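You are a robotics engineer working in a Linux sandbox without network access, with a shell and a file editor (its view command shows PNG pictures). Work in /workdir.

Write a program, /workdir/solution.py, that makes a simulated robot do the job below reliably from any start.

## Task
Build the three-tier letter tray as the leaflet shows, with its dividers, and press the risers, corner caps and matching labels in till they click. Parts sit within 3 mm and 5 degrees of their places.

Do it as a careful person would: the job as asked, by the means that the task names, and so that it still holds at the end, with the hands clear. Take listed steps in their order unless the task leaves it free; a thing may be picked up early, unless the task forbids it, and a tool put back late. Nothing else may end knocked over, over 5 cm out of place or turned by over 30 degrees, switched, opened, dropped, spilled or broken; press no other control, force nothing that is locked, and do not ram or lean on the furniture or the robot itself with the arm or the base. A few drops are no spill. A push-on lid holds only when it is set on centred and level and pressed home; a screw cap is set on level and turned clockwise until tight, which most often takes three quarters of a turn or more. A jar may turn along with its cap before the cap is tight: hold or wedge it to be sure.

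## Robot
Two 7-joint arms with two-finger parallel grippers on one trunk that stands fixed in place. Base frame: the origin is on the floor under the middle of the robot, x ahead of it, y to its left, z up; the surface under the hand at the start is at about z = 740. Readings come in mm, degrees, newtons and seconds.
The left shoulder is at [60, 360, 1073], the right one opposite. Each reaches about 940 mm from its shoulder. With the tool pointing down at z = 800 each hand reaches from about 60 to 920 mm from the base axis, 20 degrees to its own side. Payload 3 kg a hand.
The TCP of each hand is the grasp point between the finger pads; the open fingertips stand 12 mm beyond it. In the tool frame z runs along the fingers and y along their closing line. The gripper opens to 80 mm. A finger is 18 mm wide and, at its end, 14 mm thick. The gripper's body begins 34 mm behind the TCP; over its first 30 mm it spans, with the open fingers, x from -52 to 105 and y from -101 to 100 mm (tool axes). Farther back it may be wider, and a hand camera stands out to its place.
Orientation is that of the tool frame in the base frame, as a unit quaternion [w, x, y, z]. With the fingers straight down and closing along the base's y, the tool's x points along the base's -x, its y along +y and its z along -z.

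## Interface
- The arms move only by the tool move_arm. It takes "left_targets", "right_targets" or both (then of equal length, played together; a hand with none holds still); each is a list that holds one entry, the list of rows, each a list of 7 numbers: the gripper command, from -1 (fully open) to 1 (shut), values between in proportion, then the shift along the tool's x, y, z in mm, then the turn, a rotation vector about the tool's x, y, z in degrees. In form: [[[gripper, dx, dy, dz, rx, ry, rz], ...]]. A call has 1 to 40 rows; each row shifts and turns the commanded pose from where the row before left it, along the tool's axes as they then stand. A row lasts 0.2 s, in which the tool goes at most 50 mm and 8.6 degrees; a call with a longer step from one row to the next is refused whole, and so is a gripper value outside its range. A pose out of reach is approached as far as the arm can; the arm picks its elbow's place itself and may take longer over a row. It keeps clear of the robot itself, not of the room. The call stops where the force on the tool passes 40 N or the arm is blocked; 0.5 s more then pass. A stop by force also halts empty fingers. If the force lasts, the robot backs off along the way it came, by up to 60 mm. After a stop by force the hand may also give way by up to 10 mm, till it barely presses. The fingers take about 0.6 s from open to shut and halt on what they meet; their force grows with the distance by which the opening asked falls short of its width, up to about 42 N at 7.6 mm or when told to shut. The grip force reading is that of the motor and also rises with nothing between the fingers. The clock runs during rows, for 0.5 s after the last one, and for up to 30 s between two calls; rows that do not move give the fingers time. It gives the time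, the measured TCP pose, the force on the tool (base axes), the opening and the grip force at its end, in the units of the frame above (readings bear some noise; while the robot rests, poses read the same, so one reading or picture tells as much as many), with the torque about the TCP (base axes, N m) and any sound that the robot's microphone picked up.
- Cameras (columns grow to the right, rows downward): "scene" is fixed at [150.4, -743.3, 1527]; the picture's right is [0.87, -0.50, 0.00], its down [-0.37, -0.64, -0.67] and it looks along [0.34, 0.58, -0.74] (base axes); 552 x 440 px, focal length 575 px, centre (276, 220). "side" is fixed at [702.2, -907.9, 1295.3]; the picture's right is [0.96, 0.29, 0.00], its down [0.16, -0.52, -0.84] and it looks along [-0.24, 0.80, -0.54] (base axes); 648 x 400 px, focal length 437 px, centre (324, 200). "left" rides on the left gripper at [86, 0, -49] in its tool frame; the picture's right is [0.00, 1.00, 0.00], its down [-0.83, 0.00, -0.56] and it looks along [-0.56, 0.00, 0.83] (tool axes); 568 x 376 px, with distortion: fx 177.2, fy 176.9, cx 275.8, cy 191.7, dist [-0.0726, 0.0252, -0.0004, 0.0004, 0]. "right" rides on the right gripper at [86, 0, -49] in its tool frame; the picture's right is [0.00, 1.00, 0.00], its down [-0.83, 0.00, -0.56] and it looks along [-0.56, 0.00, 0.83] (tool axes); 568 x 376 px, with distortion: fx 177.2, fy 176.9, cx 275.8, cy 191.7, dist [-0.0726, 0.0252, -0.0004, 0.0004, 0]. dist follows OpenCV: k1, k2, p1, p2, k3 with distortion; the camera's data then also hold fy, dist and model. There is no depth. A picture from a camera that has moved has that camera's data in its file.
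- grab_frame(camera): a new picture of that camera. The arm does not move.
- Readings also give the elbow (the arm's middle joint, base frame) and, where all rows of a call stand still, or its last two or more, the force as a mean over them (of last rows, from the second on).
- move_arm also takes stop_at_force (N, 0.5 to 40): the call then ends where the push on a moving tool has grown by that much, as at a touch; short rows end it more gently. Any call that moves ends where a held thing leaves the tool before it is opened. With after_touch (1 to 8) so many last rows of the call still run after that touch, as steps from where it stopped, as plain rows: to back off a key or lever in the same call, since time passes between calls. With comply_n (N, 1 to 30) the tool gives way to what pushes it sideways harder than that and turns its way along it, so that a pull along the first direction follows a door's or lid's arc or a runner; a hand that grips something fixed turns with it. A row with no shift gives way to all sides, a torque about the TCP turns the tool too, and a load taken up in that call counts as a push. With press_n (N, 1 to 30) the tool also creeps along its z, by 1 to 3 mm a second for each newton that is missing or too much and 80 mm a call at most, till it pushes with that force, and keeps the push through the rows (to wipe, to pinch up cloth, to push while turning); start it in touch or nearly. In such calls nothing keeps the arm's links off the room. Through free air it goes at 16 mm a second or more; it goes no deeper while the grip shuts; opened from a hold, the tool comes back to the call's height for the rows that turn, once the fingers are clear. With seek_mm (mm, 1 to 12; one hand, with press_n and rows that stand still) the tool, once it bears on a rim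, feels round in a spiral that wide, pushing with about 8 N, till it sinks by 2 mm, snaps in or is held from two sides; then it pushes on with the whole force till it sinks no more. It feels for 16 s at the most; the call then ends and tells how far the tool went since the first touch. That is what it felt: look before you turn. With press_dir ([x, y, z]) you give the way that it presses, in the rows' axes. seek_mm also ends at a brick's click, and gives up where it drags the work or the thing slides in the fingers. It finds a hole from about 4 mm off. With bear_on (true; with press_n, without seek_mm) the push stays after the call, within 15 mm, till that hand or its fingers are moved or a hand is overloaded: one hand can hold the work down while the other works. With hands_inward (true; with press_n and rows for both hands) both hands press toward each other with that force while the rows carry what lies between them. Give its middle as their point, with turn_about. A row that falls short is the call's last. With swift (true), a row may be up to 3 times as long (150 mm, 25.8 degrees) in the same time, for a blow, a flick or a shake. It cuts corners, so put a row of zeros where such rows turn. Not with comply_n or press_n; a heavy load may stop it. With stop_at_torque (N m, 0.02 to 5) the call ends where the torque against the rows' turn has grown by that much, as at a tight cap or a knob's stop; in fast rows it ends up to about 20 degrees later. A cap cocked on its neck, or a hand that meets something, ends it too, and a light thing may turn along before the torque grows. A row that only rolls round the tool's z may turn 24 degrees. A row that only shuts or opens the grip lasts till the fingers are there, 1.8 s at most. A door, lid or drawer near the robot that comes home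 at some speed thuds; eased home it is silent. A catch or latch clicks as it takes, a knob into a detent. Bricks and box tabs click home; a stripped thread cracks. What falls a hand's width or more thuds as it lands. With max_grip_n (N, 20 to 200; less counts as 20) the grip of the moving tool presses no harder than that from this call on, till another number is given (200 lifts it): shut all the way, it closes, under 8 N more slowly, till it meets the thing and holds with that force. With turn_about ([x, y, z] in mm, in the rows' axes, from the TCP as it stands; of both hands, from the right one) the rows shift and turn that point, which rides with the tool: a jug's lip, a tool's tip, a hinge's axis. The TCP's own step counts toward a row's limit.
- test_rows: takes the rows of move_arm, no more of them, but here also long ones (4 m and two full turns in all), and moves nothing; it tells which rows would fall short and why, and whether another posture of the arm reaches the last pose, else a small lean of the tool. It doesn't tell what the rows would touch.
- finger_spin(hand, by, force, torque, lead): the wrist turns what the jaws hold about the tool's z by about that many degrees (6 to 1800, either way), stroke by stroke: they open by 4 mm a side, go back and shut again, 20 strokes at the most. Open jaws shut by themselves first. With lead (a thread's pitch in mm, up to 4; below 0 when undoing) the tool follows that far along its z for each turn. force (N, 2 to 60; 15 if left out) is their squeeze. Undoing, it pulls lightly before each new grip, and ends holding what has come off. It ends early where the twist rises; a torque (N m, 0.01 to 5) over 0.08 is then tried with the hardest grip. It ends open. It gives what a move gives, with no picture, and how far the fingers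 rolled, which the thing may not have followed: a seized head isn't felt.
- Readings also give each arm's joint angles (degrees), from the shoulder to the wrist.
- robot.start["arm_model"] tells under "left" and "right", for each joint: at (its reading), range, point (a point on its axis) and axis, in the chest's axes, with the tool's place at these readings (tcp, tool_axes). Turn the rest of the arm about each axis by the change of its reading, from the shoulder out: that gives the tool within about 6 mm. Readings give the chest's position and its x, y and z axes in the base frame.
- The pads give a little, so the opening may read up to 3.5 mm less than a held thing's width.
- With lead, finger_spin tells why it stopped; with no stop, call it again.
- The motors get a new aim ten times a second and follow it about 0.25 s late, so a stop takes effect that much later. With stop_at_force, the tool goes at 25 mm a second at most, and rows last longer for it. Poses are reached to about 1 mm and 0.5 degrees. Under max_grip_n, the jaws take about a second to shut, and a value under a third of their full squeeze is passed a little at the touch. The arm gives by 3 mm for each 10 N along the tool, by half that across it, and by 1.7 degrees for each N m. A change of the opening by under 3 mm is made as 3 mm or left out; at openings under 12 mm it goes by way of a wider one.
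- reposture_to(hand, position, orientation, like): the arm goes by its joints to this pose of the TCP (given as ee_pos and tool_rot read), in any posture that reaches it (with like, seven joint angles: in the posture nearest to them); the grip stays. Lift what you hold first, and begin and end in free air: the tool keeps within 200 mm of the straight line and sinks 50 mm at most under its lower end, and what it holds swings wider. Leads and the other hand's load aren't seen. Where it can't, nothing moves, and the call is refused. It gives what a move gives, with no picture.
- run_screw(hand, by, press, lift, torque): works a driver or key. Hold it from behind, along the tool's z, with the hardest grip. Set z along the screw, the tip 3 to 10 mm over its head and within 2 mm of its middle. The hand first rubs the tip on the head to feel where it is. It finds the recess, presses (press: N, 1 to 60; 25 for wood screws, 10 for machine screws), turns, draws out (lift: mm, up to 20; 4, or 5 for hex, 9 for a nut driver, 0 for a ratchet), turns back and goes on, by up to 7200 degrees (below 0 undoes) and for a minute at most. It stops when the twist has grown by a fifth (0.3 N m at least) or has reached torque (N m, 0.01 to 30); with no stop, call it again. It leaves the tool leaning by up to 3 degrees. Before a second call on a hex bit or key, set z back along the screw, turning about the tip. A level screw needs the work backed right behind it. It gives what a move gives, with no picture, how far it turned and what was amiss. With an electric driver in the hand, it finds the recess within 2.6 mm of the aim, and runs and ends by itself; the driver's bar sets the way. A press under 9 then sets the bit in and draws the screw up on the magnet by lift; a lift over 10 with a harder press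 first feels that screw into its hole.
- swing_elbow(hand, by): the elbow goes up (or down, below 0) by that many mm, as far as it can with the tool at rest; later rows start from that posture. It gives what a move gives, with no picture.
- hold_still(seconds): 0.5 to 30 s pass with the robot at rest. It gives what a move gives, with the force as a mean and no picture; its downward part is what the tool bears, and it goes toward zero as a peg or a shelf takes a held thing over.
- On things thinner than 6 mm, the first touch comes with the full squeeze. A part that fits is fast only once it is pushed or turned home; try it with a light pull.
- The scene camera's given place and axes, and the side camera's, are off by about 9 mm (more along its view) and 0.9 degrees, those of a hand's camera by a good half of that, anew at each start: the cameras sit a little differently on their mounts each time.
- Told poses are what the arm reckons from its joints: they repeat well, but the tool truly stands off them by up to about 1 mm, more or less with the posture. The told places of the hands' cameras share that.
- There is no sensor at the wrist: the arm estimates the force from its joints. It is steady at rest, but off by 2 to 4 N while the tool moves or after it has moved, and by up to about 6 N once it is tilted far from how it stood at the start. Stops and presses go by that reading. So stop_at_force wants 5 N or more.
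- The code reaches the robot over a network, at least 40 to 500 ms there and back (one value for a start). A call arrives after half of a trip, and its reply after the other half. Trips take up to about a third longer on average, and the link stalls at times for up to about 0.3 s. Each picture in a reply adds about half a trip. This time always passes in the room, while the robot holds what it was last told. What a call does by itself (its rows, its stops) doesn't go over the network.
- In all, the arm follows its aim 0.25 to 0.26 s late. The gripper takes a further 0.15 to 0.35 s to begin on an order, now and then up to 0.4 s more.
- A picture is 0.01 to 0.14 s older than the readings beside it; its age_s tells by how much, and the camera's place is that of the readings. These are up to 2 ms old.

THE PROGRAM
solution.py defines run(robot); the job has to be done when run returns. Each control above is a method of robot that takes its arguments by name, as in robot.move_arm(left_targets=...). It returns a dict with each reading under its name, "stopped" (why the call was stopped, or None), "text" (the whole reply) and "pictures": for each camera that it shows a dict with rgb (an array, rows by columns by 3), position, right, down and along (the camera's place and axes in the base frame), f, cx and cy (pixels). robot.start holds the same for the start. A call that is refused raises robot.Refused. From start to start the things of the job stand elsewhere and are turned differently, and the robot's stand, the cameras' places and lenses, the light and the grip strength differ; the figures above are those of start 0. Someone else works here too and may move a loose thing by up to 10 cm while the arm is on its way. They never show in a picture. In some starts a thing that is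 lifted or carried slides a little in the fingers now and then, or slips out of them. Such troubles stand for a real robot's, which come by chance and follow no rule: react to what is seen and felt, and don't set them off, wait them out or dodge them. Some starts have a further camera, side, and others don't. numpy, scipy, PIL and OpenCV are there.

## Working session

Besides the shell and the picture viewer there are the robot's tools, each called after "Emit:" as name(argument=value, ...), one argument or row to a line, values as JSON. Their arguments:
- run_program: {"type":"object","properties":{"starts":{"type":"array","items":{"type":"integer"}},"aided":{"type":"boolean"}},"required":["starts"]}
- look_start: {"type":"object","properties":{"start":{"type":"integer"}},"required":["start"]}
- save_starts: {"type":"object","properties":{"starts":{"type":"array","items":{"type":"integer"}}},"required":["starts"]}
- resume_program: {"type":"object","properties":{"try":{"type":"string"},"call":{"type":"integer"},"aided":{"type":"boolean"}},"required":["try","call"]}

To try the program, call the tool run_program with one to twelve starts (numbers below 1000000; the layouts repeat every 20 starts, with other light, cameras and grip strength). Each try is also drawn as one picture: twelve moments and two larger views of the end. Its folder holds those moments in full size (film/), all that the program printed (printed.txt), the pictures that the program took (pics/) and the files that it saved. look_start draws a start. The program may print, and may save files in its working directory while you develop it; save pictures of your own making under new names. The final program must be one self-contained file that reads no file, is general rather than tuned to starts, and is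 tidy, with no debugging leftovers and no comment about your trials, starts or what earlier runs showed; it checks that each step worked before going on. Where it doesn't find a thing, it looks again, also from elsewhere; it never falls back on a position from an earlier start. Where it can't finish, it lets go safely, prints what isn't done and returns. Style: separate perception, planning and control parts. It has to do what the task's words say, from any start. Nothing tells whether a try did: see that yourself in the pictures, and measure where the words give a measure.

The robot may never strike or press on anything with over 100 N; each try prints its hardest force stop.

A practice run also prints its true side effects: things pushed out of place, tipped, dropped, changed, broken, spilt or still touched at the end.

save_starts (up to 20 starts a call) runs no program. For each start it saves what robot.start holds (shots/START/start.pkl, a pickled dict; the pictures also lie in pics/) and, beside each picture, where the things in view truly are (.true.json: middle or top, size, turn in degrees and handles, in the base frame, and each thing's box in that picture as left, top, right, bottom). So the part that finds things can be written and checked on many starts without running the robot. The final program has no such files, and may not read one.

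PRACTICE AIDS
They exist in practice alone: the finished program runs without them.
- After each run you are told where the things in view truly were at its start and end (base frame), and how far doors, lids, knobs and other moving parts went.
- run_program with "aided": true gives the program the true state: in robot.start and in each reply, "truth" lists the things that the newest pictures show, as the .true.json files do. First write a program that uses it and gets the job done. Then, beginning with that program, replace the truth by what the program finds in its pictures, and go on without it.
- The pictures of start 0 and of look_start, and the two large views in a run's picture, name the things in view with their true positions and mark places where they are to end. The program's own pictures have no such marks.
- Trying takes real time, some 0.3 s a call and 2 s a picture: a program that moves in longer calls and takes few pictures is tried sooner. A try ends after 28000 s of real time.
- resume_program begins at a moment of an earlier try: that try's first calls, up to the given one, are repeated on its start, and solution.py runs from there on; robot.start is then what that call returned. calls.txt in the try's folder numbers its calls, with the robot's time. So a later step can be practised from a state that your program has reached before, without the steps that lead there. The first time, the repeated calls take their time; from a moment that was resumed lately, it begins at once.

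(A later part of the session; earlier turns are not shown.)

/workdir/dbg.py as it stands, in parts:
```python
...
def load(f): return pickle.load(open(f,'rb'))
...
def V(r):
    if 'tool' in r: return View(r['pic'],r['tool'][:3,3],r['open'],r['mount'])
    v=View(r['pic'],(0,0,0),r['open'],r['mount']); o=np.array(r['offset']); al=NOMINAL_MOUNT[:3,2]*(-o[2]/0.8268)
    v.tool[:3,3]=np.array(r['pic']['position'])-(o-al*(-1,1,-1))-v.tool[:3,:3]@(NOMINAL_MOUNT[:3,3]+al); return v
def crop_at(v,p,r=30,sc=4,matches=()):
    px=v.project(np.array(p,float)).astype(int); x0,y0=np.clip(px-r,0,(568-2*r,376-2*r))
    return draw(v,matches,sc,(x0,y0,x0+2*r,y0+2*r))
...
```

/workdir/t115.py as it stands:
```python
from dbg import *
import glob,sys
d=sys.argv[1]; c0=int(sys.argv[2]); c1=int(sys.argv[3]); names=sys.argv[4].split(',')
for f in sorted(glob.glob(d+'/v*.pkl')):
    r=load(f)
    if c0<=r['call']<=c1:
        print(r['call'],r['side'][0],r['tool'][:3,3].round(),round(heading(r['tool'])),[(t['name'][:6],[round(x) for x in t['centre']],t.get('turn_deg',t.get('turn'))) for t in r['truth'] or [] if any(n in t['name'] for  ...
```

```bash
cd /workdir && awk '$1>=585 && $1<=600' runs/037_start497/joints.txt | cut -c1-100; sed -n 1,256p src/30_scene.py
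```

```text
585 move_arm [504, 227, 809, -6, 18, 19, 143, -17, 20, 29] [390, -610, 1050, -35, -22, -2, 145, -1, 
587 move_arm [503, 228, 786, -3, 22, 16, 143, -20, 17, 31] [390, -610, 1050, -35, -22, -2, 145, -1, 
588 move_arm [503, 227, 785, -2, 22, 16, 142, -21, 18, 32] [390, -610, 1050, -35, -22, -2, 145, -1, 
589 move_arm [503, 227, 784, -3, 22, 16, 142, -20, 17, 32] [390, -610, 1050, -35, -22, -2, 145, -1, 
590 move_arm [503, 228, 783, -3, 22, 16, 142, -20, 17, 32] [390, -610, 1050, -35, -22, -2, 145, -1, 
591 move_arm [502, 226, 782, -2, 22, 15, 142, -22, 16, 33] [390, -610, 1050, -35, -22, -2, 145, -1, 
592 move_arm [504, 228, 783, -3, 22, 16, 142, -20, 17, 32] [390, -610, 1050, -35, -22, -2, 145, -1, 
593 move_arm [504, 228, 782, -2, 23, 15, 142, -21, 17, 32] [390, -610, 1050, -35, -22, -2, 145, -1, 
594 move_arm [502, 227, 783, -3, 22, 16, 142, -20, 17, 32] [390, -610, 1050, -35, -22, -2, 145, -1, 
595 move_arm [503, 227, 782, -2, 23, 15, 142, -21, 17, 32] [390, -610, 1050, -35, -22, -2, 145, -1, 
596 move_arm [503, 227, 782, -2, 23, 15, 142, -21, 17, 32] [390, -610, 1050, -35, -22, -2, 145, -1, 
597 move_arm [504, 227, 794, -3, 21, 17, 143, -19, 19, 31] [390, -610, 1050, -35, -22, -2, 145, -1, 
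598 move_arm [503, 37, 986, 4, 6, 33, 125, -6, 48, -40] [390, -610, 1050, -35, -22, -2, 145, -1, 57,
600 move_arm [482, 401, 1001, -15, -16, 10, 147, 4, 48, -89] [390, -610, 1050, -35, -22, -2, 145, -1


TABLE_MIDDLE, TABLE_REACH = (520.0, 0.0), (250.0, 600.0)
FIXED = 0.02                                # how far the guess is off for what cannot be otherwise
STANDING = (5, 5, 0.05, 0.1, 0.1, 2)        # how far the guess for a thing that rests at a known height may be off
INVENTORY = {"teal tray": (TRAY, 1), "orange tray": (TRAY, 1), "cream tray": (RIBBED_TRAY, 1), "rack": (RACK, 2),
             "teal label": (LABEL, 1), "orange label": (LABEL, 1), "cream label": (LABEL, 1), "riser": (RISER, 8),
             "cap": (CAP, 4), "divider": (DIVIDER, 2), "leaflet": (LEAFLET, 1), "table edge": (TABLE_EDGE, 1)}
SMALL = (RISER, CAP, LABEL, DIVIDER)


class Scene:
    """What is known of the things on the table."""

    def __init__(self):
        self.things = []
        self.bare = []              # spots on the table where nothing unknown lies

    def add(self, name, local, parent=None):
        self.things.append(Thing(name, INVENTORY[name][0], local, parent))
        return self.things[-1]

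    def all(self, name):
        return [thing for thing in self.things if thing.name.endswith(name)]

    def __getitem__(self, name):
        return self.all(name)[0]

    def copy(self):
        other = Scene()
        other.things = [copy.copy(thing) for thing in self.things]
        for thing in other.things:
            if thing.parent in self.things:
                thing.parent = other.things[self.things.index(thing.parent)]
        return other

    def missing(self):
        return [name for name, (_, count) in INVENTORY.items() for _ in range(count - len(self.all(name)))]

    def spare(self, name):
        return [thing for thing in self.all(name) if not thing.fitted]

    def strays(self):
        """The small parts that are in no rack and no seat."""
        return [t for t in self.things if t.parent is None and t.shape in SMALL]

    def stack(self):
        """The trays that are in the letter tray, from the bottom up."""
        return [thing for thing in self.family(self["teal tray"]) if thing.shape in TRAYS]

    def family(self, thing):
        """A thing with all that stands in it."""
        return [thing] + [t for child in self.things if child.parent is thing for t in self.family(child)]

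    def apart_from(self, *things):
        return [(t.shape, t.pose) for t in self.things if t not in things]

    def over_table(self, point):
        return apply(inv(self["table edge"].pose), point)[0] > 0

    def floor_under(self, point, falling=None):
        """The height at which something that falls at this point comes to rest."""
        floors = [TABLE_Z]
        for thing in self.all("tray") + self.all("rack"):
            box = thing.shape.boxes[0]
            if thing is not falling and (np.abs(apply(inv(thing.pose), (*point[:2], TABLE_Z))[:2]) < box[:2, 1]).all():
                floors.append(thing.pose[2, 3] + box[2, 1])
        return max(floors)


def best_views(views, shape, where, count):
    """The views that show most of a shape from closest by."""
    points = apply(where, shape.skin[::1 + len(shape.skin) // 40])
    merits = [view.sees(points).mean() ** 2 / norm(view.camera[:3, 3] - points.mean(0)) for view in views]
    return [views[i] for i in np.argsort(merits)[::-1][:count] if merits[i] > 0]


def colour_at(views, points):
    return np.median(np.vstack([view.colours(points) for view in views]), axis=0)


def warmth(rgb):
    """How much redder than blue a colour is, on a log scale that brightness does not change."""
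    return np.log((np.maximum(rgb[..., 0], 0) + 8) / (np.maximum(rgb[..., 2], 0) + 8))


def colour_names(colours):
    """What some trays' or labels' colours are called. Where all three are there, they are told from each other."""
    redness = [np.log((max(rgb[0], 0) + 8) / (max(rgb[1], 0) + 8)) for rgb in colours]
    ranks = np.argsort(np.argsort(redness)) if len(colours) == 3 else np.searchsorted((-0.15, 0.25), redness)
    return [("teal", "cream", "orange")[rank] for rank in ranks]


def search_table(shape, z, turn, views, count):
    """Fits of a shape that stands anywhere on the table, each with its views, best first and no two alike."""
    guess = pose((*TABLE_MIDDLE, z))
    top = shape.edges.only(shape.edges.point[:, 2] > -1)
    found = []
    for place in sweep([(level_edges(top.moved(guess), 150), views)], guess, TABLE_REACH, turn, 5.0, count):
        near = best_views(views, shape, place, 3)
        if near:
            found.append((locate([(shape, SELF)], place, near, 10, 4, (5, 5, 1.5, 0.15, 0.15, 2)), near))
    found.sort(key=lambda entry: -entry[0].merit)
    return [(fit.pose, near) for i, (fit, near) in enumerate(found)
            if fit.score > 0.4 and all(norm(fit.pose[:2, 3] - f.pose[:2, 3]) > 170 for f, _ in found[:i])]


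def find_trays(scene, views):
    floor = [(x, y, TRAY_FLOOR) for x in (-40, 0, 40) for y in (-60, 0, 60)]
    found = search_table(TRAY, TABLE_Z, 180, views, 12)[:3]
    for (where, _), colour in zip(found, colour_names([colour_at(near, apply(where, floor)) for where, near in found])):
        if not scene.all(colour + " tray"):
            scene.add(colour + " tray", levelled(where, TABLE_Z + TEAL_FEET * (colour == "teal")))


def find_racks(scene, views):
    """Add the two blocks that are darker than the table beyond their ends."""
    top = [(x, y, 0) for x in range(-150, 151, 20) for y in (-8, 8)]
    beyond = [(x, y, -RACK_SIZE[2]) for x in (-195, -180, 180, 195) for y in (-30, 0, 30)]
    for where, near in search_table(RACK, TABLE_Z + RACK_SIZE[2], 90, views, 12):
        dark = colour_at(near, apply(where, top)).sum() < 0.8 * colour_at(near, apply(where, beyond)).sum()
        apart = all(norm(thing.pose[:2, 3] - where[:2, 3]) > 120 for thing in scene.things)
        if dark and apart and len(scene.all("rack")) < 2:
            scene.add("rack", levelled(where, TABLE_Z + RACK_SIZE[2]))


def stands_at(scene, shape, where, views, least=0.42):
    """Whether the views show a part of this shape in just this place. Seen edge on, an empty slot looks like a plate."""
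    eyes = apply(inv(where), [view.camera[:3, 3] for view in views])
    oblique = [view for view, eye in zip(views, eyes) if shape in (RISER, CAP) or abs(eye[1]) > 0.15 * norm(eye)]
    return any(Fit([(shape, SELF)], where, [view], (1.5, 1.5, 1, 0.5, 0.5, 0.5), FINE,
                   [(t.shape, t.pose) for t in scene.all("rack") + scene.all("tray")]).merit > least
               for view in best_views(oblique or views, shape, where, 2))


def rack_seats(row):
    """What a rack with its holes in this row has seats for, and where."""
    return ([(RISER if x < 50 else CAP, pose((x, row, 0))) for x in RACK_HOLES]
            + [(DIVIDER, pose((RACK_DIVIDER, -row, -RACK_DEPTH)))]
            + [(LABEL, pose((x, -row, -RACK_DEPTH))) for x in RACK_LABELS])


def empty_seats(scene, rack):
    return [(shape, seat) for shape, seat in rack_seats(rack.row)
            if all(norm(t.local[:3, 3] - seat[:3, 3]) > 10 for t in scene.family(rack)[1:])]


def find_rack_contents(scene, views):
    """Tell which way round the racks stand, and which of their seats hold a riser, a divider or a label."""
    labels = []
    for rack in scene.all("rack"):
        near = best_views(views, RACK, rack.pose, 4)
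        fits = [(Fit([(RACK, SELF)] + [entry for entry in rack_seats(row) if entry[0] is not CAP],
                     rack.pose @ pose(yaw=yaw), near, STANDING), row) for yaw in (0, 180) for row in (-RACK_ROW, RACK_ROW)]
        fit, rack.row = max(fits, key=lambda way: way[0].score)
        rack.pose = levelled(fit.pose, rack.pose[2, 3])
        for shape, seat in rack_seats(rack.row):
            if shape is LABEL and stands_at(scene, shape, rack.pose @ seat, near):
                labels.append((label_colour(rack.pose @ seat, best_views(near, shape, rack.pose @ seat, 3)), seat, rack))
            elif shape in (RISER, DIVIDER) and stands_at(scene, shape, rack.pose @ seat, near):
                scene.add("riser" if shape is RISER else "divider", seat, rack)
    for name, (_, seat, rack) in zip(colour_names([colour for colour, _, _ in labels]), labels):
        scene.add(name + " label", seat, rack)


def find_leaflet(scene, views):
    middle = np.mean([rack.pose[:2, 3] for rack in scene.all("rack")], axis=0)
    guess = pose((middle[0] + 260, middle[1], TABLE_Z)) @ twist([0, 0, 0, 0, LEAFLET_LEAN, 0])
    near = blind_to_known(scene, best_views(views, LEAFLET, guess, 6))
    low = LEAFLET.edges.point[:, 2] < 2
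    sides = LEAFLET.edges.only(np.flatnonzero(~low)[::3])
    fits = [Fit([(LEAFLET, SELF)], place @ pose(shift), near, (10, 10, 1, 0.1, 1, 2), COARSE)
            for place in sweep([(LEAFLET.edges.only(low).moved(guess), near)], guess, (110, 240), 35, 4.0, 8)
            for shift in best_shifts([(view, sides.moved(place), place) for view in near], (0, 200, 0), 3.0, 2)]
    best = max(fits, key=lambda fit: fit.merit)
    if best.score > 0.6:
        scene.add("leaflet", best.pose)


def find_table_edge(scene, views):
    guess = pose((260, 0, TABLE_Z))
    edges = level_edges(TABLE_EDGE.edges.moved(guess), 100)
    scene.add("table edge", sweep([(edges, [view]) for view in views], guess, (80, 1), 3, 3.0, 1)[0])


def masked_mean(values, mask, radii, cell):
    """The mean of the unmasked values in a ring about each cell, and the share of the ring that is unmasked."""
    reach = int(radii[1] / cell)
    distance = cell * np.hypot(*np.mgrid[-reach:reach + 1, -reach:reach + 1])
    ring = ((distance >= radii[0]) & (distance <= radii[1])).astype(np.float32)
    share, total = (cv2.filter2D(a.astype(np.float32), -1, ring / ring.sum()) for a in (mask, values * mask))
    return total / np.maximum(share, 1e-3), share


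def brown_spots(scene, views, middle, reach, count, cell=2.0):
    """Places that the views show as a small spot of warmer colour than what is around it, clearest first."""
    blockers = [(t.shape, t.pose, 2.0) for t in scene.things if t.shape not in (RACK, RISER, CAP)]
    xs, ys = (np.arange(m - r, m + r + 1, cell) for m, r in zip(middle, np.broadcast_to(reach, 2)))
    grid = np.stack(np.meshgrid(xs, ys, middle[2:], indexing="ij"), -1)[:, :, 0]
    total, weight = np.zeros(grid.shape[:2]), np.full(grid.shape[:2], 0.02)
    for view in views:
        eye = view.camera[:3, 3]
        distance = norm(grid - eye)
        seen = distance < 480
        behind = grid + (grid - eye) * 10 / (eye[2] - grid[..., 2:])
        seen[seen] = view.sees(behind[seen], blockers, hand_margin=3)
        warm = np.minimum(warmth(view.sample(view.project(grid))), 1.2)
        inner, inner_share = masked_mean(warm, seen, (0, 6.5), cell)
        outer, outer_share = masked_mean(warm, seen, (14, 20), cell)
        trust = (inner_share > 0.7) * (outer_share > 0.3) * (250 / distance) ** 4
        total += trust * (inner - outer)
        weight += trust
    contrast = total / weight
    peaks = highest_peaks(contrast * (contrast == maximum_filter(contrast, int(16 / cell))), count)
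    return [grid[tuple(peak)] for peak in peaks if contrast[tuple(peak)] > 0.35 and scene.over_table(grid[tuple(peak)])
            and all(norm(cap.middle - grid[tuple(peak)]) > 18 for cap in scene.all("cap"))]


def refit(scene, thing, views, reach=8.0, support=0):
    """Whether a thing, with all that stands in it, is near its known pose. If so, that pose is brought up to date."""
    family, frame = scene.family(thing), pose(thing.pose[:3, 3])
    members = [(t.shape, inv(frame) @ t.pose) for t in family]
    if thing.shape is RACK:
        members += [(HOLE, inv(frame) @ thing.pose @ seat) for shape, seat in empty_seats(scene, thing)
                    if shape in (RISER, CAP)]
    fit = locate(members, frame, views, reach, 3.0, STANDING, scene.apart_from(*family))
    found = fit.score > 0.5 and fit.support > support
    if found:
        thing.root.pose = levelled(fit.pose, frame[2, 3]) @ inv(frame) @ thing.root.pose
    return found


def turn_if_reversed(scene, tray, views):
    """Whether a tray that stands by itself shows better with its pocket at the other end. If so, it is turned."""
    if tray.shape not in TRAYS or scene.family(tray.root) != [tray]:
        return False
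    ways = (tray.pose, tray.pose @ pose(yaw=180))
    scores = [Fit([(tray.shape, SELF)], way, views, STANDING, FINE, scene.apart_from(tray)).score for way in ways]
    is_reversed = bool(scores[1] > scores[0] + 0.03)
    tray.pose = ways[is_reversed]
    return is_reversed


def find_moved(scene, thing, views):
    """Whether a tray or a rack is found within a hand's length of its known pose."""
    root, start = thing.root, thing.root.pose
    on_root = inv(start) @ thing.pose
    edges = level_edges(thing.shape.edges.moved(thing.pose), 150)
    for place in sweep([(edges, views)], thing.pose, 130, 90 if thing.shape in TRAYS else 45, 4.0, 6):
        root.pose = place @ inv(on_root)
        if refit(scene, thing, views, support=150):
            return True
    root.pose = start
    return False
```

```bash
cd /workdir && sed -n 1,175p src/40_planning.py
```

```text
# ======================================================================== planning

SIDES = {"left": 1, "right": -1}
OPPOSITE = {"left": "right", "right": "left"}
WRIST_RANGE, STEEPEST = 150.0, 100.0
ROOMY = 15.0                # a gap beyond this is as good as any

# The leaflet's steps, part by part: which part goes into which tray, and where.
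Step = collections.namedtuple("Step", "name tray seat")


def tier(colour, corner_part):
    """The label goes in after the back corners, whose parts leave room to take it, and before the front ones."""
    corners = [Step(corner_part, colour + " tray", pose((*corner, TRAY_HEIGHT))) for corner in CORNERS]
    return corners[2:] + [Step(colour + " label", colour + " tray", pose((0, POCKET_Y, POCKET_FLOOR)))] + corners[:2]


ON_RISERS = pose((0, 0, TRAY_HEIGHT + RISER_BODY))
STEPS = [*tier("teal", "riser"), Step("orange tray", "teal tray", ON_RISERS),
         *tier("orange", "riser"), Step("cream tray", "orange tray", ON_RISERS),
         *tier("cream", "cap"), *(Step("divider", "cream tray", pose((0, y, SLOT_FLOOR))) for y in SLOT_YS)]


def shoulder(side):
    return np.array([60.0, 360.0 * SIDES[side], 1073.0])


def wrist_of(tool):
    return tool[:3, 3] - 210 * tool[:3, 2]


def wrist_middle(side, tool):
    """The heading that a tool in this place has when the wrist is in the middle of its range."""
    x, y, _ = wrist_of(tool) - shoulder(side)
    return np.degrees(np.arctan2(y, x)) - 45.0 * SIDES[side]


def wrist_turn(side, tool):
    return wrap(heading(tool) - wrist_middle(side, tool))


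def strain(side, tool):
    """How awkward a pose is for an arm: 0 if easy, infinite if out of its range."""
    reach = norm((wrist_of(tool) - shoulder(side))[:2])
    turn = abs(wrist_turn(side, tool))
    across = -tool[1, 3] * SIDES[side]
    if turn > WRIST_RANGE or not 260 < reach < 780 or across > 300:
        return np.inf
    return max(0, turn - 100) / 40 + max(0, reach - 520) / 100 + max(0, 330 - reach) / 50 + max(0, across - 100) / 50


def work_strain(side, tool):
    """The same for a pose in which a part is taken up or pushed home, which goes best with the tool upright."""
    tilt = norm(lean(tool))
    return strain(side, tool) + tilt / 10 if tilt < STEEPEST else np.inf


def between(side, stops, step, turn=8.0):
    """Poses that follow on from the first stop through the others, with the wrist going the way that it can."""
    spans = [np.r_[t[:3, 3], wrist_middle(side, t) + wrist_turn(side, t), lean(t)] for t in stops]
    poses = []
    for a, b in zip(spans, spans[1:]):
        count = np.ceil(max(norm(b[:3] - a[:3]) / step, (abs(b[3] - a[3]) + norm(b[4:] - a[4:])) / turn, 1e-6))
        poses += [nudged(tool_pose(c[:3], c[3]), [0, 0, 0, *c[4:]]) for c in np.linspace(a, b, int(count) + 1)[1:]]
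    return poses


def backed_off(tool, distance):
    return tool @ pose((0, 0, -distance))


def way_out(tool):
    """The way by which open fingers come off a part: straight up or, if they do not close level, out along their pads."""
    way = UP - tool[2, 1] * tool[:3, 1] - abs(tool[2, 1]) * tool[:3, 2]
    return way / norm(way)


def short_of(tool, distance):
    return shifted(tool, distance * way_out(tool))


def viewpoint(eye, yaw=0.0, pitch=20.0):
    """The tool's pose that puts its camera at eye."""
    tool = tool_pose((0, 0, 0), yaw, pitch)
    return shifted(tool, eye - (tool @ NOMINAL_MOUNT)[:3, 3])


class Obstacles:
    """All that a hand must keep clear of."""

    def __init__(self, placed_shapes):
        points = np.vstack([apply(where, shape.skin) for shape, where in placed_shapes] + [[0, 0, 0]])
        self.points = np.asfortranarray(points[np.argsort(points[:, 2])])
        self.known = {}

    def gap(self, shape, where, beside=False):
        """How far a shape is from the obstacles; with beside, only from those that reach up to it."""
        hull = apply(where, shape.hull)
        low, high, bottom = hull.min(0) - ROOMY - 3, hull.max(0) + ROOMY + 3, hull[:, 2].min()
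        level = self.points[slice(*np.searchsorted(self.points[:, 2], (bottom - 0.7 if beside else low[2], high[2])))]
        x, y, _ = level.T
        local = apply(inv(where), level[(x > low[0]) & (x < high[0]) & (y > low[1]) & (y < high[1])])
        near = ((local > shape.low - ROOMY - 3) & (local < shape.high + ROOMY + 3)).all(1)
        above_table = ROOMY if beside and bottom > TABLE_Z + 0.7 else bottom - TABLE_Z
        return min(shape.distance(local[near]), above_table)

    def hand_gap(self, side, tool, opening, landing=False):
        """The least gap of the fingers, the hand and the wrist, up to ROOMY. Landing fingers may reach what is under them."""
        toward = apply(inv(tool), shoulder(side))
        wrist = tool @ pose(yaw=np.degrees(np.arctan2(toward[1], toward[0])))
        gap = ROOMY
        for shape, where, margin in ((HAND, tool, 2), (fingers(round(opening)), tool, 0), (WRIST, wrist, 2)):
            if gap > 0:
                gap = min(gap, self.gap(shape, where, beside=landing and not margin) - margin)
        return gap

    def cost(self, side, tool, opening):
        """What speaks against bringing a hand down to this pose; infinite if it cannot be done."""
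        key = (side, round(opening), *np.round(tool[:3].ravel(), 1))
            cost, gap = work_strain(side, tool), ROOMY
            for distance, height in ((0, 0), (15, 0), (40, 0), (60, 20), (60, 80)):
                if np.isfinite(cost) and gap > 1:
                    gap = min(gap, self.hand_gap(side, raised(short_of(tool, distance), height), opening, True))
            self.known[key] = cost + tightness(gap)

    def clear_height(self, side, tool, opening):
        """This pose, raised if need be till the hand has room."""
        while self.hand_gap(side, tool, opening) < ROOMY - 3:
            tool = raised(tool, 15)
        return tool

    def route(self, side, start, end, opening, load=None):
        """Stops that lead up from start, across as low as is safe, and down to end. load is (shape, in the tool)."""
        def clear(tool):
            carried = load is None or self.gap(load[0], tool @ load[1]) >= ROOMY - 3
            return carried and self.hand_gap(side, tool, opening) >= ROOMY - 5

        halfway = between(side, [start, end], 20.0)
        halfway = halfway[len(halfway) // 2]
        round_by = 400.0 if load else min(start[0, 3], end[0, 3], 400.0)       # a load keeps off the table's edge
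        detour = shifted(halfway, (round_by - halfway[0, 3], 0, 0))
        for z in max(start[2, 3], end[2, 3], TABLE_Z + 75) + np.arange(0, 300, 15):
            for corners in ([start, end], [start, detour, end]):
                stops = [at_height(corner, z) for corner in corners]
                if all(clear(tool) for tool in between(side, stops, 20.0)[::-1] + stops[:1]):
                    return stops + [end]
        raise Trouble(f"there is no free way for the {side} arm")


def tightness(gap):
    return max(20 / gap - 20 / ROOMY, 0) if gap > 1 else np.inf


# A hold is the tool's pose in a part's own frame, the width that the jaws read there give or take slack, and their
# opening before and after. Only a hold from the top leaves the part free to go into its seat.
Hold = collections.namedtuple("Hold", "tool width slack opening cost from_top")
ALL_ROUND, ALONG, ACROSS, LEANS = range(0, 360, 15), (0, 180), (90, 270), (0, -12, 12, -24, 24)
ON_HEAD, ON_SIDE, ASKEW = [pitched(180)], [pitched(-90)], [pitched(-CAP_RESTS[1])]
ON_FACE, ON_END = ([pose(yaw=turn) @ pitched(-90) for turn in turns] for turns in (ACROSS, ALONG))


def holds(width, tips, yaws, pitches=(0,), spots=((0, 0),), rests=None, cost=0.0):
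    """Holds over some spots, with the fingertips down to the height tips, on a part that stands or rests like this."""
    found = []
    for rest, spot, yaw, pitch in itertools.product(rests or [SELF], spots, yaws, pitches):
        depth = FINGER_TIP * np.cos(np.radians(pitch)) + PAD_X * abs(np.sin(np.radians(pitch)))
        opening = width + (12 if width < 25 else 8)
        tool = rest @ tool_pose((*spot, tips + depth), yaw, pitch)
        found.append(Hold(tool, width, 2.5 if rests else 1.5, opening, cost, not rests))
    return found
```

```bash
cd /workdir && awk -F'[][]' '$2>=380 && $2<=645' runs/037_start504/log.txt | cut -c1-170 | grep -v "refit" | head -70; python3 t115.py runs/037_start504 380 640 "cap" | cut -c1-130 | awk 'NR%4==0'; grep -h "held divider" runs/03[2-7]*/log.txt | sed 's/.*\[\(.*\)\].*/\1/' | awk '{t=$5<0?-$5:$5; n++; if(t>6) printf "%d ",t} END{print "of",n}'
```

```text
[380] PICK cap [525. 319. 747.] left hd -72 lean 14 w 16.7 cost 5.0  cpu 96
[382]   cap 0.89 [526.51 317.11 746.76] tilt 50 yaw 112
[387]   closed 16.6 [ 0.29 -0.26 -0.33]
[390]   held cap [ 7.82  0.1  -1.95 -0.24 22.87 -0.1 ] 0.22 14 0.48 True
[396]   touch [ 0.03 -0.03  9.03] -> [ 0.   -0.54  5.63] lean 13 True yaw -75.07 -75.07 T [-0.03  0.01  0.07]
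[398]   press (12,) False [-0.9  -0.4   2.23]
[400]   press (12,) False [-0.9  -0.31  2.23]
[402]   press (18,) False [-2.55  0.    1.03]
[404]   press (24,) False [-2.35  0.11  1.03]
[405]   held cap [-0.62 -0.03 -0.91 -0.   -0.01 -0.  ] 0.97 61 0.97 True
[405] TROUBLE the cap goes down without a click
[405] SETDOWN cap [540. 411. 748.]
[407]   touch [536.6 406.6 770.8] -> [537.2 406.3 760.1] lean 36 True yaw 0 0 T [ 0.06 -0.01 -0.02]
[418]   cap 0.84 [541.03 402.48 748.58] tilt 90 yaw -86
[422] PICK cap [541. 402. 749.] left hd -86 lean 0 w 6.3 cost 5.4 HANDOVER cpu 103
[424]   cap 0.93 [540.88 402.6  748.52] tilt 90 yaw -87
[434]   closed 6.3 [ 0.43 -0.08 -0.77]
[437]   held cap [ 0.11 -0.11  0.2  -0.    0.13  0.  ] 0.71 44 0.73 True
[440]   inhand cap [ 0.44  0.86  0.37 -0.69 -0.13 -0.07] 0.87 85
[444]   closed 16.8 [ 0.04 -0.13  0.39]
[450]   held cap [-0.04 -0.05 -0.09 -0.    0.17  0.  ] 0.84 67 0.84 True
[451]   # ['stopped in row 6 (right hand): the held thing left the tool; the commanded pose is now the measured one']
[451] TROUBLE the part slipped out of the fingers
[462]   likely [[561.0, 18.0, 905.0], [310.0, 48.0, 759.0]]
[463]   test left hand would fall short: row 3, 4 (row 3: the arm would meet the other arm; short by 43.0 mm and 5.0 degrees; no clear posture reaches the last pose from 
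[464]   test left hand would fall short: row 3, 4 (row 3: the arm would meet the other arm; short by 41.0 mm and 7.0 degrees; no clear posture reaches the last pose from 
[465]   test left hand would fall short: row 4, 5 (row 4: the arm would meet the other arm; short by 59.0 mm and 3.0 degrees; no clear posture reaches the last pose from 
[466]   test left hand would fall short: row 4, 5 (row 4: the arm would meet the other arm; short by 46.0 mm and 10.0 degrees; no clear posture reaches the last pose from
[474]   cap 0.55 [560.09  14.38 896.27] tilt 0 yaw 0
[482]   cap 0.04 [306.04  46.69 748.71] tilt 90 yaw 20
[516]   likely []
[550]   likely [[561.0, 14.0, 905.0], [644.0, -462.0, 759.0], [800.0, -450.0, 759.0]]
[558]   cap 0.31 [ 632.87 -462.31  746.67] tilt 50 yaw 154
[566]   cap 0.29 [ 815.12 -425.14  751.5 ] tilt 180 yaw 0
[569] PICK cap [560.  14. 896.] left hd 0 lean 0 w 16.7 cost 17.6  cpu 139
[571]   cap 0.97 [560.58  12.69 896.26] tilt 0 yaw 0
[576]   closed 19.9 [ 0.18  0.11 -0.94]
[577] TROUBLE the fingers missed the cap
[588]   likely [[560.0, 12.0, 905.0]]
[596]   cap 0.7 [559.17  12.39 896.09] tilt 0 yaw 0
[599] PICK cap [559.  12. 896.] left hd -180 lean 0 w 16.7 cost 4.8  cpu 152
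[601]   cap 0.98 [558.95  13.77 896.06] tilt 0 yaw 0
[609]   closed 19.9 [-0.15  0.47  0.26]
[610] TROUBLE the fingers missed the cap
[621]   likely [[558.0, 13.0, 905.0]]
[629]   cap 0.72 [558.95  13.61 896.08] tilt 0 yaw 0
[632] PICK cap [559.  14. 896.] left hd 0 lean 12 w 16.7 cost 7.3  cpu 168
[634]   cap 0.99 [560.58  14.45 896.06] tilt 0 yaw 0
[639]   closed 19.9 [ 0.04 -0.15  0.3 ]
[640] TROUBLE the fingers missed the cap
415 l [491. 383. 783.] 30 [('corner', [541, 401, 749], None)]
440 r [ 460.  -22. 1042.] 90 [('corner', [461, 1, 1020], None)]
462 r [621.  -9. 946.] 20 [('corner', [560, 14, 900], None)]
482 r [257.  48. 792.] 0 [('corner', [560, 14, 900], None)]
496 l [604. 190. 946.] 0 [('corner', [560, 14, 900], None)]
510 r [489. -26. 975.] 90 [('corner', [560, 14, 900], None)]
524 l [621. 391. 925.] 20 [('corner', [560, 14, 900], None)]
538 r [ 436. -368.  925.] 30 [('corner', [560, 14, 900], None)]
550 r [420.  12. 951.] 40 [('corner', [560, 14, 900], None)]
566 r [ 773. -404.  792.] -60 [('corner', [560, 14, 900], None)]
588 l [620. -30. 946.] -20 [('corner', [560, 15, 900], None)]
615 l [573. -27. 982.] 0 [('corner', [559, 16, 900], None)]
629 l [558.  66. 952.] -90 [('corner', [559, 16, 900], None)]
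9 9 7 7 8 7 9 21 55 of 191
```

```bash
cd /workdir && cat > t116.py <<'EOF'
from dbg import *
import sys
d=sys.argv[1]; p=eval(sys.argv[2]); ims=[]
for c in sys.argv[3:]:
    r=load(f'{d}/v{int(c):04d}.pkl'); v=V(r); ims.append(crop_at(v,p,60,3))
cv2.imwrite('v/a.png',np.hstack(ims))
EOF
python3 t116.py runs/037_start504 "(560,14,900)" 571 601 629 634; sed -n 175,300p src/40_planning.py; grep -n "^CAP\|^TRAY\|^RIBBED\|^SLOT\|^DIVIDER" -A3 src/10_geometry.py | head -70
```

```text
def rough_holds(part):
    """Ways to pinch a stray from above however it lies, good only for moving it. The jaws turn it as they shut."""
    found = []
    for yaw in ALL_ROUND:
        frame = pose((*part.middle[:2], 0), yaw)
        x, y, z = apply(inv(frame) @ part.pose, part.shape.wires).T
        for along in max(np.ptp(x) / 2 - PAD_X, 4) * np.array([0, -1, 1]):
            near = np.abs(x - along) < PAD_X + 3
            width, across = np.ptp(y[near]), (y[near].min() + y[near].max()) / 2
            deepest = max(z[near].min() + 1, z.max() - 36)
            for tips in {deepest, max(deepest, z[near].max() - 9)} if width < 68 else ():
                found += holds(width, tips, [0], LEANS + (36, 46), [(along, across)], [inv(part.pose) @ frame],
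                               cost=4 + width / 8 + abs(along) / 30 + (tips - deepest) / 5)
    return [hold._replace(slack=hold.width - 1.5) for hold in found]


TRAY_HOLDS = [hold for x, side in itertools.product((-WALL_X, WALL_X), (-1, 1))
              for hold in holds(2.8, 6, [90 * side], spots=[(x, -12 * side)])
              + holds(2.8, 10, [90 * side], (-40, -20, 20, 40), [(x, 5)], cost=2)]
HOLDS = {
    TRAY: TRAY_HOLDS,
    RIBBED_TRAY: TRAY_HOLDS,
    RISER: (holds(13.1, 14, ALL_ROUND, LEANS) + holds(13.1, -12, ALL_ROUND, rests=ON_HEAD, cost=1)
            + holds(13.1, -5, ALONG, LEANS, [(4, 0)], ON_SIDE)
            + holds(13.1, -5, ALONG, LEANS, [(23, 0), (36, 0)], ON_SIDE, cost=1)
            + holds(60.0, -5, ACROSS, (0,), [(23, -4), (23, 0), (23, 4)], ON_SIDE, cost=3)),
    CAP: (holds(16.7, 2.5, ALL_ROUND, LEANS + (-36, 36))
          + holds(6.3, -7, ALONG, (0,), [(-11, 0)], ON_SIDE, cost=1)
          + holds(6.3, 0.5, ALL_ROUND, rests=ON_HEAD, cost=1)
          + holds(16.7, -9, ALL_ROUND, LEANS, rests=ON_HEAD)
          + holds(16.7, -6, ALONG, LEANS, [(5, 0)], ON_SIDE) + holds(18.0, -6, ACROSS, LEANS, [(2, 0)], ON_SIDE, cost=2)
          + holds(16.7, -5, ALONG, LEANS, [(5, 0)], ASKEW) + holds(18.0, -5, ACROSS, LEANS, [(4, 0)], ASKEW, cost=3)),
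    LABEL: (holds(4.1, 13, ALONG, LEANS) + holds(4.1, 13, ALONG, LEANS, [(-10, 0), (10, 0)], cost=2)
            + holds(47.0, 13, ACROSS, cost=8) + holds(47.0, 17, ACROSS, cost=9)
            + holds(47.0, -1.5, ALONG, (0,), [(2, 0), (6, 0), (14, 0)], ON_FACE)
            + holds(27.0, -1.5, ACROSS, (0,), [(14, 0)], ON_FACE)
            + holds(4.1, -9, ALONG, rests=ON_HEAD) + holds(4.1, 14, ALONG, (0,), [(10, 0)], ON_END)),
    DIVIDER: (holds(2.3, 24, ALONG, LEANS) + holds(2.3, 24, ALONG, (0,), [(-25, 0), (25, 0)], cost=2)
              + holds(37.0, -0.5, ACROSS, (0,), [(19, -58), (19, 0), (19, 58)], ON_FACE)),
}
SYMMETRY = {RISER: ALL_ROUND, CAP: ALL_ROUND, LABEL: ALONG, DIVIDER: ALONG, TRAY: (0,), RIBBED_TRAY: (0,)}


def all_holds(part):
    return HOLDS[part.shape] + (rough_holds(part) if part.parent is None and part.shape in SMALL else [])


# An arm takes a part by a hold and brings it to the pose goal. There the other hand may take it over by a second hold.
Plan = collections.namedtuple("Plan", "cost side hold goal second")


def best_seating(obstacles, side, shape, hold, seat):
    """The best way for a hand to bring what it holds into a seat: its cost, and the part's pose there."""
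    best = (np.inf, None)
    for turn in SYMMETRY[shape]:
        where = seat @ pose(yaw=turn)
        if work_strain(side, where @ hold.tool) < best[0]:
            cost = obstacles.cost(side, where @ hold.tool, hold.opening)
            best = min(best, (cost, where), key=lambda entry: entry[0])
    return best


def ranked_plans(scene, part, usable, go_on):
    """Plans that begin by taking a part up, cheapest first. go_on gives the further cost, the goal and the second hold."""
    obstacles = Obstacles(scene.apart_from(part))
    where, ready = part.pose, []
    options = [(hold.cost + work_strain(side, where @ hold.tool), side, hold) for hold in usable for side in SIDES]
    for least, side, hold in sorted((o for o in options if np.isfinite(o[0])), key=lambda option: option[0]):
        while ready and ready[0].cost <= least:
            yield ready.pop(0)
        cost = hold.cost + obstacles.cost(side, where @ hold.tool, hold.opening)
        if np.isfinite(cost):
            more, goal, second = go_on(obstacles, side, hold)
            if np.isfinite(more):
                ready = sorted(ready + [Plan(cost + more, side, hold, goal, second)], key=lambda plan: plan.cost)
    yield from ready


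def fresh_first(plans, tries):
    """The plans that have not been tried, in their order, and then the others, least tried first."""
    tried = []
    for plan in plans:
        if tries(plan):
            tried.append(plan)
        else:
            yield plan
    yield from sorted(tried, key=tries)


def direct_plans(scene, part, seat):
    """Plans in which one hand brings a part to its seat."""
    return ranked_plans(scene, part, [hold for hold in HOLDS[part.shape] if hold.from_top],
                        lambda obstacles, side, hold: (*best_seating(obstacles, side, part.shape, hold, seat), None))


def meeting_pose(side, giver, taker, place):
    """The pose of a part at which two hands on it, each from its own side, lean alike."""
    half = np.arccos(np.clip(giver[:3, 2] @ taker[:3, 2], -1, 1)) / 2
    inward, down = np.array([0, -SIDES[side] * np.sin(half), 0]), -UP * np.cos(half)
    turn, _ = Rotation.align_vectors([down + inward, down - inward, (-1, 0, 1)],
                                     [giver[:3, 2], taker[:3, 2], giver[:3, 0]], [1, 1, 0.001])
    return twist([*place, *turn.as_rotvec(degrees=True)])


def finger_gap(first, second):
    """The least gap between the fingers of two hands that pass a part from one hold to another."""
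    offset = inv(first.tool) @ second.tool
    pairs = [(fingers(round(a)), fingers(round(b))) for a, b in (
        (first.width, second.opening), (first.width, second.width), (first.opening, second.width))]
    return min(min(a.distance(apply(offset, b.wires)), b.distance(apply(inv(offset), a.wires))) for a, b in pairs)


def handover_plans(scene, part, seat):
    """Plans for a part that lies on its side or head: one hand turns it up, the other takes it from the top."""
    top = max(apply(thing.pose, thing.shape.high)[2] for thing in scene.things if thing.shape is not LEAFLET)
    places = [(460, 0, max(top + 100, 920) + rise) for rise in (0, 50)]
    seconds = [hold for hold in HOLDS[part.shape] if hold.from_top and norm(lean(hold.tool)) < 1
               and round(heading(hold.tool)) % 90 == 0]
    seconds += [hold._replace(tool=raised(hold.tool, 6), cost=hold.cost + 1) for hold in seconds if part.shape is not CAP]

    def go_on(obstacles, side, hold):
        best, other = (np.inf, None, None), OPPOSITE[side]
        for place, second in itertools.product(places, seconds):
            goal = meeting_pose(side, hold.tool, second.tool, place)
251:TRAY_HEIGHT, TRAY_FLOOR, TEAL_FEET = 30.0, 2.5, 2.0
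252-WALL_X, WALL_Y, WALL = 79.6, 109.3, 2.7
253-CORNERS = [(-88.0, -98.0), (88.0, -98.0), (-88.0, 98.0), (88.0, 98.0)]
254-POCKET_Y, POCKET_TOP, POCKET_FLOOR = -115.6, 13.8, 6.0
255:SLOT_YS, SLOT_FLOOR, RIB_TOP = (-30.1, 39.9), 3.8, 27.0
256-RISER_PIN, RISER_BODY, RISER_TOP = 8.0, 42.0, 53.8
257:CAP_PIN, CAP_HEAD = 7.5, 11.5
258-LABEL_SIZE, DIVIDER_SIZE = (48.0, 5.0, 28.0), (155.0, 3.0, 38.0)
259-RACK_SIZE, RACK_ROW, RACK_DEPTH = (330.0, 90.0, 14.0), 27.0, 8.0
260-RACK_HOLES, RACK_LABELS, RACK_DIVIDER = (-125.0, -75.0, -25.0, 25.0, 75.0, 125.0), (-128.0, -49.0), 78.0
--
351:TRAY, RIBBED_TRAY = tray_shape(), tray_shape(ribbed=True)
352-TOPPLED_TRAY = with_underside(TRAY)
353-RACK, LEAFLET = rack_shape(), leaflet_shape()
354-TABLE_EDGE = Shape([[(0, 2), (-600, 600), (-4, -2)]], edges=[Edges.line((0, -600, 0), (0, 600, 0))])
--
359:CAP = Turned((-CAP_PIN, 2.7), (1.5 - CAP_PIN, 3.55), (0, 3.55), (0, 9), (CAP_HEAD - 2.5, 9), (CAP_HEAD - 0.7, 8.3),
360-             (CAP_HEAD, 6.5))
361:CAP_RESTS = (0, 50, 90, 180)            # its tilt on its pin, on pin and rim, on its side, on its head
362-LABEL = plate_shape(LABEL_SIZE, outline((-20.3, 20.3), (10.5, 24.9), 0, weight=0.4))
363:DIVIDER = plate_shape(DIVIDER_SIZE, ends_weight=4.0)
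364:TRAYS = (TRAY, RIBBED_TRAY)
365-
366-
367-def lowest(shape, where):
```

View /workdir/v/a.png

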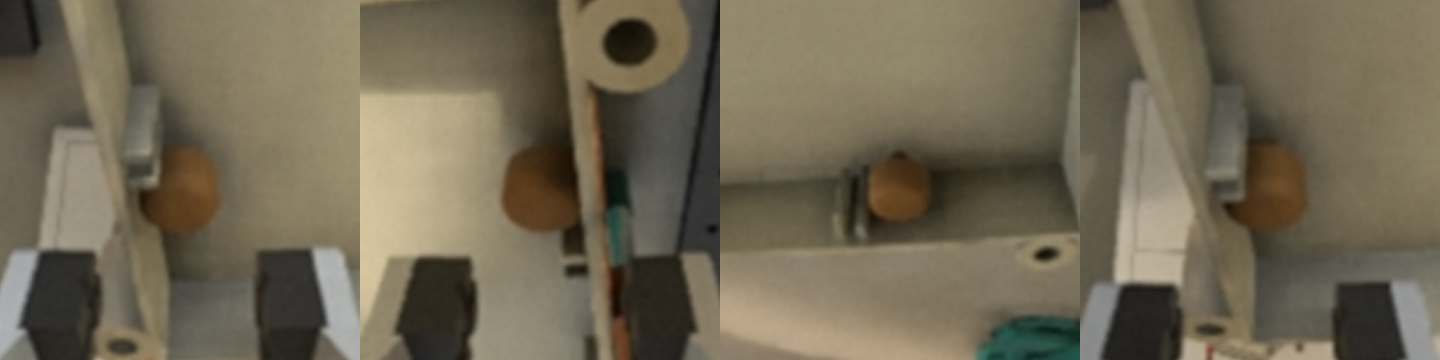

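```bash
cd /workdir && sed -n 300,453p src/40_planning.py; sed -n 22,45p dbg.py; grep -n "def fingers" -A22 src/10_geometry.py
```

```text
            goal = meeting_pose(side, hold.tool, second.tool, place)
            giver, taker = goal @ hold.tool, goal @ second.tool
            cost = second.cost + strain(side, giver) + strain(other, taker)
            if cost < best[0]:
                cost += tightness(finger_gap(hold, second)) / 4
            if cost < best[0]:
                cost += tightness(min(Obstacles([(HAND, giver)]).hand_gap(other, taker, second.opening),
                                      obstacles.hand_gap(side, giver, 80), obstacles.hand_gap(other, taker, 80)))
            if cost < best[0]:
                cost += best_seating(obstacles, other, part.shape, second, seat)[0]
                best = min(best, (cost, goal, second), key=lambda entry: entry[0])
        return best

    passable = [hold for hold in HOLDS[part.shape] if not hold.from_top and norm(lean(part.pose @ hold.tool)) < 55]
    return ranked_plans(scene, part, [hold for hold in passable if any(finger_gap(hold, s) > 1 for s in seconds)], go_on)


def seating_plans(scene, part, seat):
    return itertools.chain(direct_plans(scene, part, seat), handover_plans(scene, part, seat))


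def resting_places(scene, part, turned):
    """Poses in which a part, tilted like this, could rest on the bare table away from the stack, nearest first."""
    obstacles = Obstacles(scene.apart_from(part))
    room = 35 + norm(part.shape.high - part.shape.low) / 2 * (part.shape in SMALL)
    stack, taken = scene["teal tray"].middle[:2], [part.middle[:2]]
    for spot in sorted(scene.bare, key=lambda spot: norm(spot - part.middle[:2])):
        if (abs(spot - stack)[1] > 250 and norm(spot - taken).min() > 40 and scene.floor_under(spot) == TABLE_Z
                and norm(obstacles.points[:, :2] - spot).min() > room):
            taken.append(spot)
            for turn in (0, 90, -90, 180):
                goal = resting(part.shape, pose(yaw=turn) @ turned, spot, TABLE_Z)
                if obstacles.gap(part.shape, raised(goal, 2), beside=True) > ROOMY - 3:
                    yield goal


def best_setting_down(obstacles, side, hold, goals):
    """The first of some goals at which a hand can set a part down with ease, or else the best: its cost, and that goal."""
    best = (np.inf, None)
    for goal in goals:
        tool = raised(goal @ hold.tool, 2)
        if work_strain(side, tool) < best[0]:
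            best = min(best, (obstacles.cost(side, tool, hold.opening), goal), key=lambda entry: entry[0])
        if best[0] < 0.3 + norm(lean(tool)) / 10:
            break
    return best


def foreseen(scene, part, steps):
    """The scene as it will be when a part is wanted, that part in it, and its seat. Strays are wanted first."""
    future = scene.copy()
    twin = future.things[scene.things.index(part)]
    wanted = [index for index, step in enumerate(steps) if step.name == part.name][0 if part.parent is None else -1]
    for step in steps[:wanted]:
        for other in [thing for thing in future.spare(step.name) if thing is not twin][:1]:
            other.attach(future[step.tray], step.seat)
            other.fitted = True
    return future, twin, future[steps[wanted].tray].pose @ steps[wanted].seat


def shifting_plans(scene, part, steps, urgent):
    """Plans that only move a part: to where it can be brought to its seat from when it is wanted, or if urgent anywhere."""
    future, twin, seat = foreseen(scene, part, steps)

    def handy(goal):
        twin.attach(None, goal)
        return any(seating_plans(future, twin, seat))

    places = list(itertools.islice(resting_places(scene, part, part.pose), 28))
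    goals = list(itertools.islice(filter(handy, places), 8)) or (places[:8] if urgent else [])
    return ranked_plans(scene, part, all_holds(part) if goals else [],
                        lambda obstacles, side, hold: (*best_setting_down(obstacles, side, hold, goals), None))


def sliding_way(scene, shift):
    """The stops by which the stack can slide by a shift between the racks, or None."""
    base, along = scene["teal tray"], scene["rack"].pose[:3, 0]
    around = Obstacles(scene.apart_from(*scene.family(base)))

    def clear(step):
        where = shifted(base.pose, step)
        feet = apply(where, [(1.1 * x, 1.1 * y, 0) for x, y in CORNERS])
        return not step.any() or all(map(scene.over_table, feet)) and around.gap(base.shape, where) > min(start - 0.5, 1.9)

    start = around.gap(base.shape, base.pose)
    for corner in (shift / 2, shift - along * (shift @ along), along * (shift @ along)):
        legs = [np.linspace(a, b, 2 + int(norm(b - a) / 8)) for a, b in ((shift, corner), (corner, 0 * shift))]
        if all(map(clear, np.vstack(legs))):
            return [corner, shift]
    return None


def freeing_shifts(scene, part):
    """Shifts of the stack that give a hand more room to take a part, best first."""
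    stack, without, found = scene.family(scene["teal tray"]), scene.copy(), []
    twin = without.things[scene.things.index(part)]
    without.things = [copied for copied, thing in zip(without.things, scene.things) if thing not in stack]
    plans = list(ranked_plans(without, twin, all_holds(part), lambda *_: (0, None, None)))
    for along, across in itertools.product(range(-120, 121, 24), range(-56, 57, 8)):
        shift, best = scene["rack"].pose[:3, :2] @ (along, across), np.inf
        if sliding_way(scene, shift):
            obstacles = Obstacles([(thing.shape, shifted(thing.pose, shift)) for thing in stack])
            for plan in itertools.takewhile(lambda plan: plan.cost < best, plans):
                best = min(best, plan.cost + obstacles.cost(plan.side, part.pose @ plan.hold.tool, plan.hold.opening))
            found.append((best + norm(shift) / 20, shift))
    unmoved = min(cost for cost, shift in found if not shift.any())
    return [shift for cost, shift in sorted(found, key=lambda entry: entry[0]) if cost < unmoved]


def sliding_plans(scene, shift):
    """Plans that slide the stack by its top tray, best at the trailing end, from where it is least apt to tip."""
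    top = scene.stack()[-1]
    goal, ahead = shifted(top.pose, shift), shift @ top.pose[:3, 1] / norm(shift)
    around = Obstacles(scene.apart_from(*scene.family(scene["teal tray"])))
    usable = [hold._replace(cost=2 + ahead * y / 30) for x, y in itertools.product((-WALL_X, WALL_X), (-66, 0, 66))
              for hold in holds(2.8, 6, ACROSS, spots=[(x, y)])]
    return ranked_plans(scene, top, usable,
                        lambda _, side, hold: (around.cost(side, goal @ hold.tool, hold.opening), goal, None))


def taking_order(scene, steps):
    """The parts that would do for the next step: strays, those beside the next label, those that the stack will hem in."""
    def effort(*situation):
        return next((plan.cost for plan in direct_plans(*situation)), 100)

    def rank(part):
        return (effort(scene, part, seat) * 1.3 - effort(*foreseen(scene, part, steps))
                + norm(part.middle - seat[:3, 3]) / 300 - 20 * any(norm(part.middle - at) < 65 for at in labels))

    seat, parts = scene[steps[0].tray].pose @ steps[0].seat, scene.spare(steps[0].name)
    labels = [label.middle for step in steps[1:3] for label in scene.spare(step.name) if label.shape is LABEL]
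    return [part for part in parts if part.parent is None] + sorted((p for p in parts if p.parent is not None), key=rank)


def close_viewpoints(scene, part, reachable):
    """Two poses, as (side, tool), from which one arm's camera sees a part from close by and from different sides."""
    obstacles = Obstacles(scene.apart_from())
    size = norm(part.shape.high - part.shape.low)
    points = apply(part.pose, part.shape.wires[::1 + len(part.shape.wires) // 12])
    slopes = (60, 45, 30) if part.shape is CAP else (30, 45)         # from above, a cap's head hides its pin
    options = []
    for yaw, rise, slope in itertools.product(range(0, 360, 30), (0, 25, 55, 95, 150, 220), slopes):
        eye = part.middle + pose(yaw=yaw)[:3, :3] @ (-np.tan(np.radians(slope)), 0, 1) * (65 + size / 2 + rise)
        hidden = np.any([shape.hides(apply(inv(where), eye), apply(inv(where), points), 1)
                         for shape, where in scene.apart_from(part, part.parent)], axis=0).mean()
        tool, cost = viewpoint(eye, yaw, 0), norm(eye - part.middle) / 40 + 10 * hidden + abs(slope - slopes[0]) / 7
        options += [(cost + strain(side, tool), side, tool) for side in SIDES]
    chosen = []
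    for cost, side, tool in sorted(options, key=lambda option: option[0]):
        differs = all(side == s and 55 < abs(wrap(heading(tool) - heading(t))) < 155 for s, t in chosen)
        if len(chosen) < 2 and differs and np.isfinite(cost):
            if obstacles.cost(side, tool, 80) - strain(side, tool) < 1 and reachable(side, tool):
                chosen.append((side, tool))
    return chosen
def scene_of(L):
    sc=Scene()
    for n,p,par,row in L: t=sc.add(n,p); t.row=row
    for t,(n,p,par,row) in zip(sc.things,L):
        if par is not None: t.attach(sc.things[par])
    if not sc.all('table edge') and sc.all('rack'): sc.add('table edge',pose((240 if sc['rack'].middle[0]<480 else 290,0,740)))
    return sc
def state_scene(f):
    st=load(f); scene=Scene()
    for n, local, par, row, fitted, sure in st['things']:
        t = scene.add(n, local); t.row, t.fitted, t.sure = row, fitted, sure
    for t, e in zip(scene.things, st['things']): t.parent = None if e[2] is None else scene.things[e[2]]
    if not scene.all('table edge'): scene.add('table edge',pose((240 if scene['rack'].middle[0]<480 else 290,0,740)))
    scene.bare = st['bare']; return scene, STEPS[len(STEPS) - st['steps']:]
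336:def fingers(opening):
337-    """Both fingers at this opening. Their edges are those of the pads."""
338-    boxes, edges = [], []
339-    for s in (-1, 1):
340-        for x, (y0, y1), zs in ((9.6, (0, 14.5), (-6, FINGER_TIP)), (10, (8, 20), (-13, -6)),
341-                                (11, (12, 26), (-22, -13)), (12, (10, 26.5), (-34, -22))):
342-            boxes.append([(-x, x), (s * (opening / 2 + y0), s * (opening / 2 + y1)), zs])
343-        inner, outer = s * (opening / 2 + 1.5), s * (opening / 2 + PAD_THICKNESS)
344-        edges += [Edges.line((PAD_X, inner, PAD_TIP), (PAD_X, outer - s, PAD_TIP), 0.7, dark=(0, 0, -1)),
345-                  Edges.line((-PAD_X, inner, PAD_TOP), (-PAD_X, outer - s, PAD_TOP), 0.7, dark=(1, 0, 0)),
346-                  Edges.line((PAD_X, outer, PAD_TOP + 1), (PAD_X, outer, PAD_TIP - 1), 1.0, dark=(0, -s, 0)),
347-                  Edges.line((PAD_X - 2, outer, PAD_TOP), (1 - PAD_X, outer, PAD_TOP), 1.5, dark=(0, -s, 0))]
348-    return Shape(boxes, edges=edges)
349-
350-
351-TRAY, RIBBED_TRAY = tray_shape(), tray_shape(ribbed=True)
352-TOPPLED_TRAY = with_underside(TRAY)
353-RACK, LEAFLET = rack_shape(), leaflet_shape()
354-TABLE_EDGE = Shape([[(0, 2), (-600, 600), (-4, -2)]], edges=[Edges.line((0, -600, 0), (0, 600, 0))])
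355-HOLE = Shape(cones=[(0, 0, -RACK_DEPTH, -1, 4, 4)], edges=[Edges.ring((0, 0, 0), 4.1, hole=True, step=0.8)])
356-# A riser's or a cap's origin is in the middle of the shoulder over its lower pin.
357-RISER = Turned((-RISER_PIN, 2.8), (2 - RISER_PIN, 3.9), (0, 3.9), (0, 7), (RISER_BODY, 7), (RISER_BODY, 3.7),
358-               (RISER_TOP - 5, 3.7), (RISER_TOP, 1.5))
```

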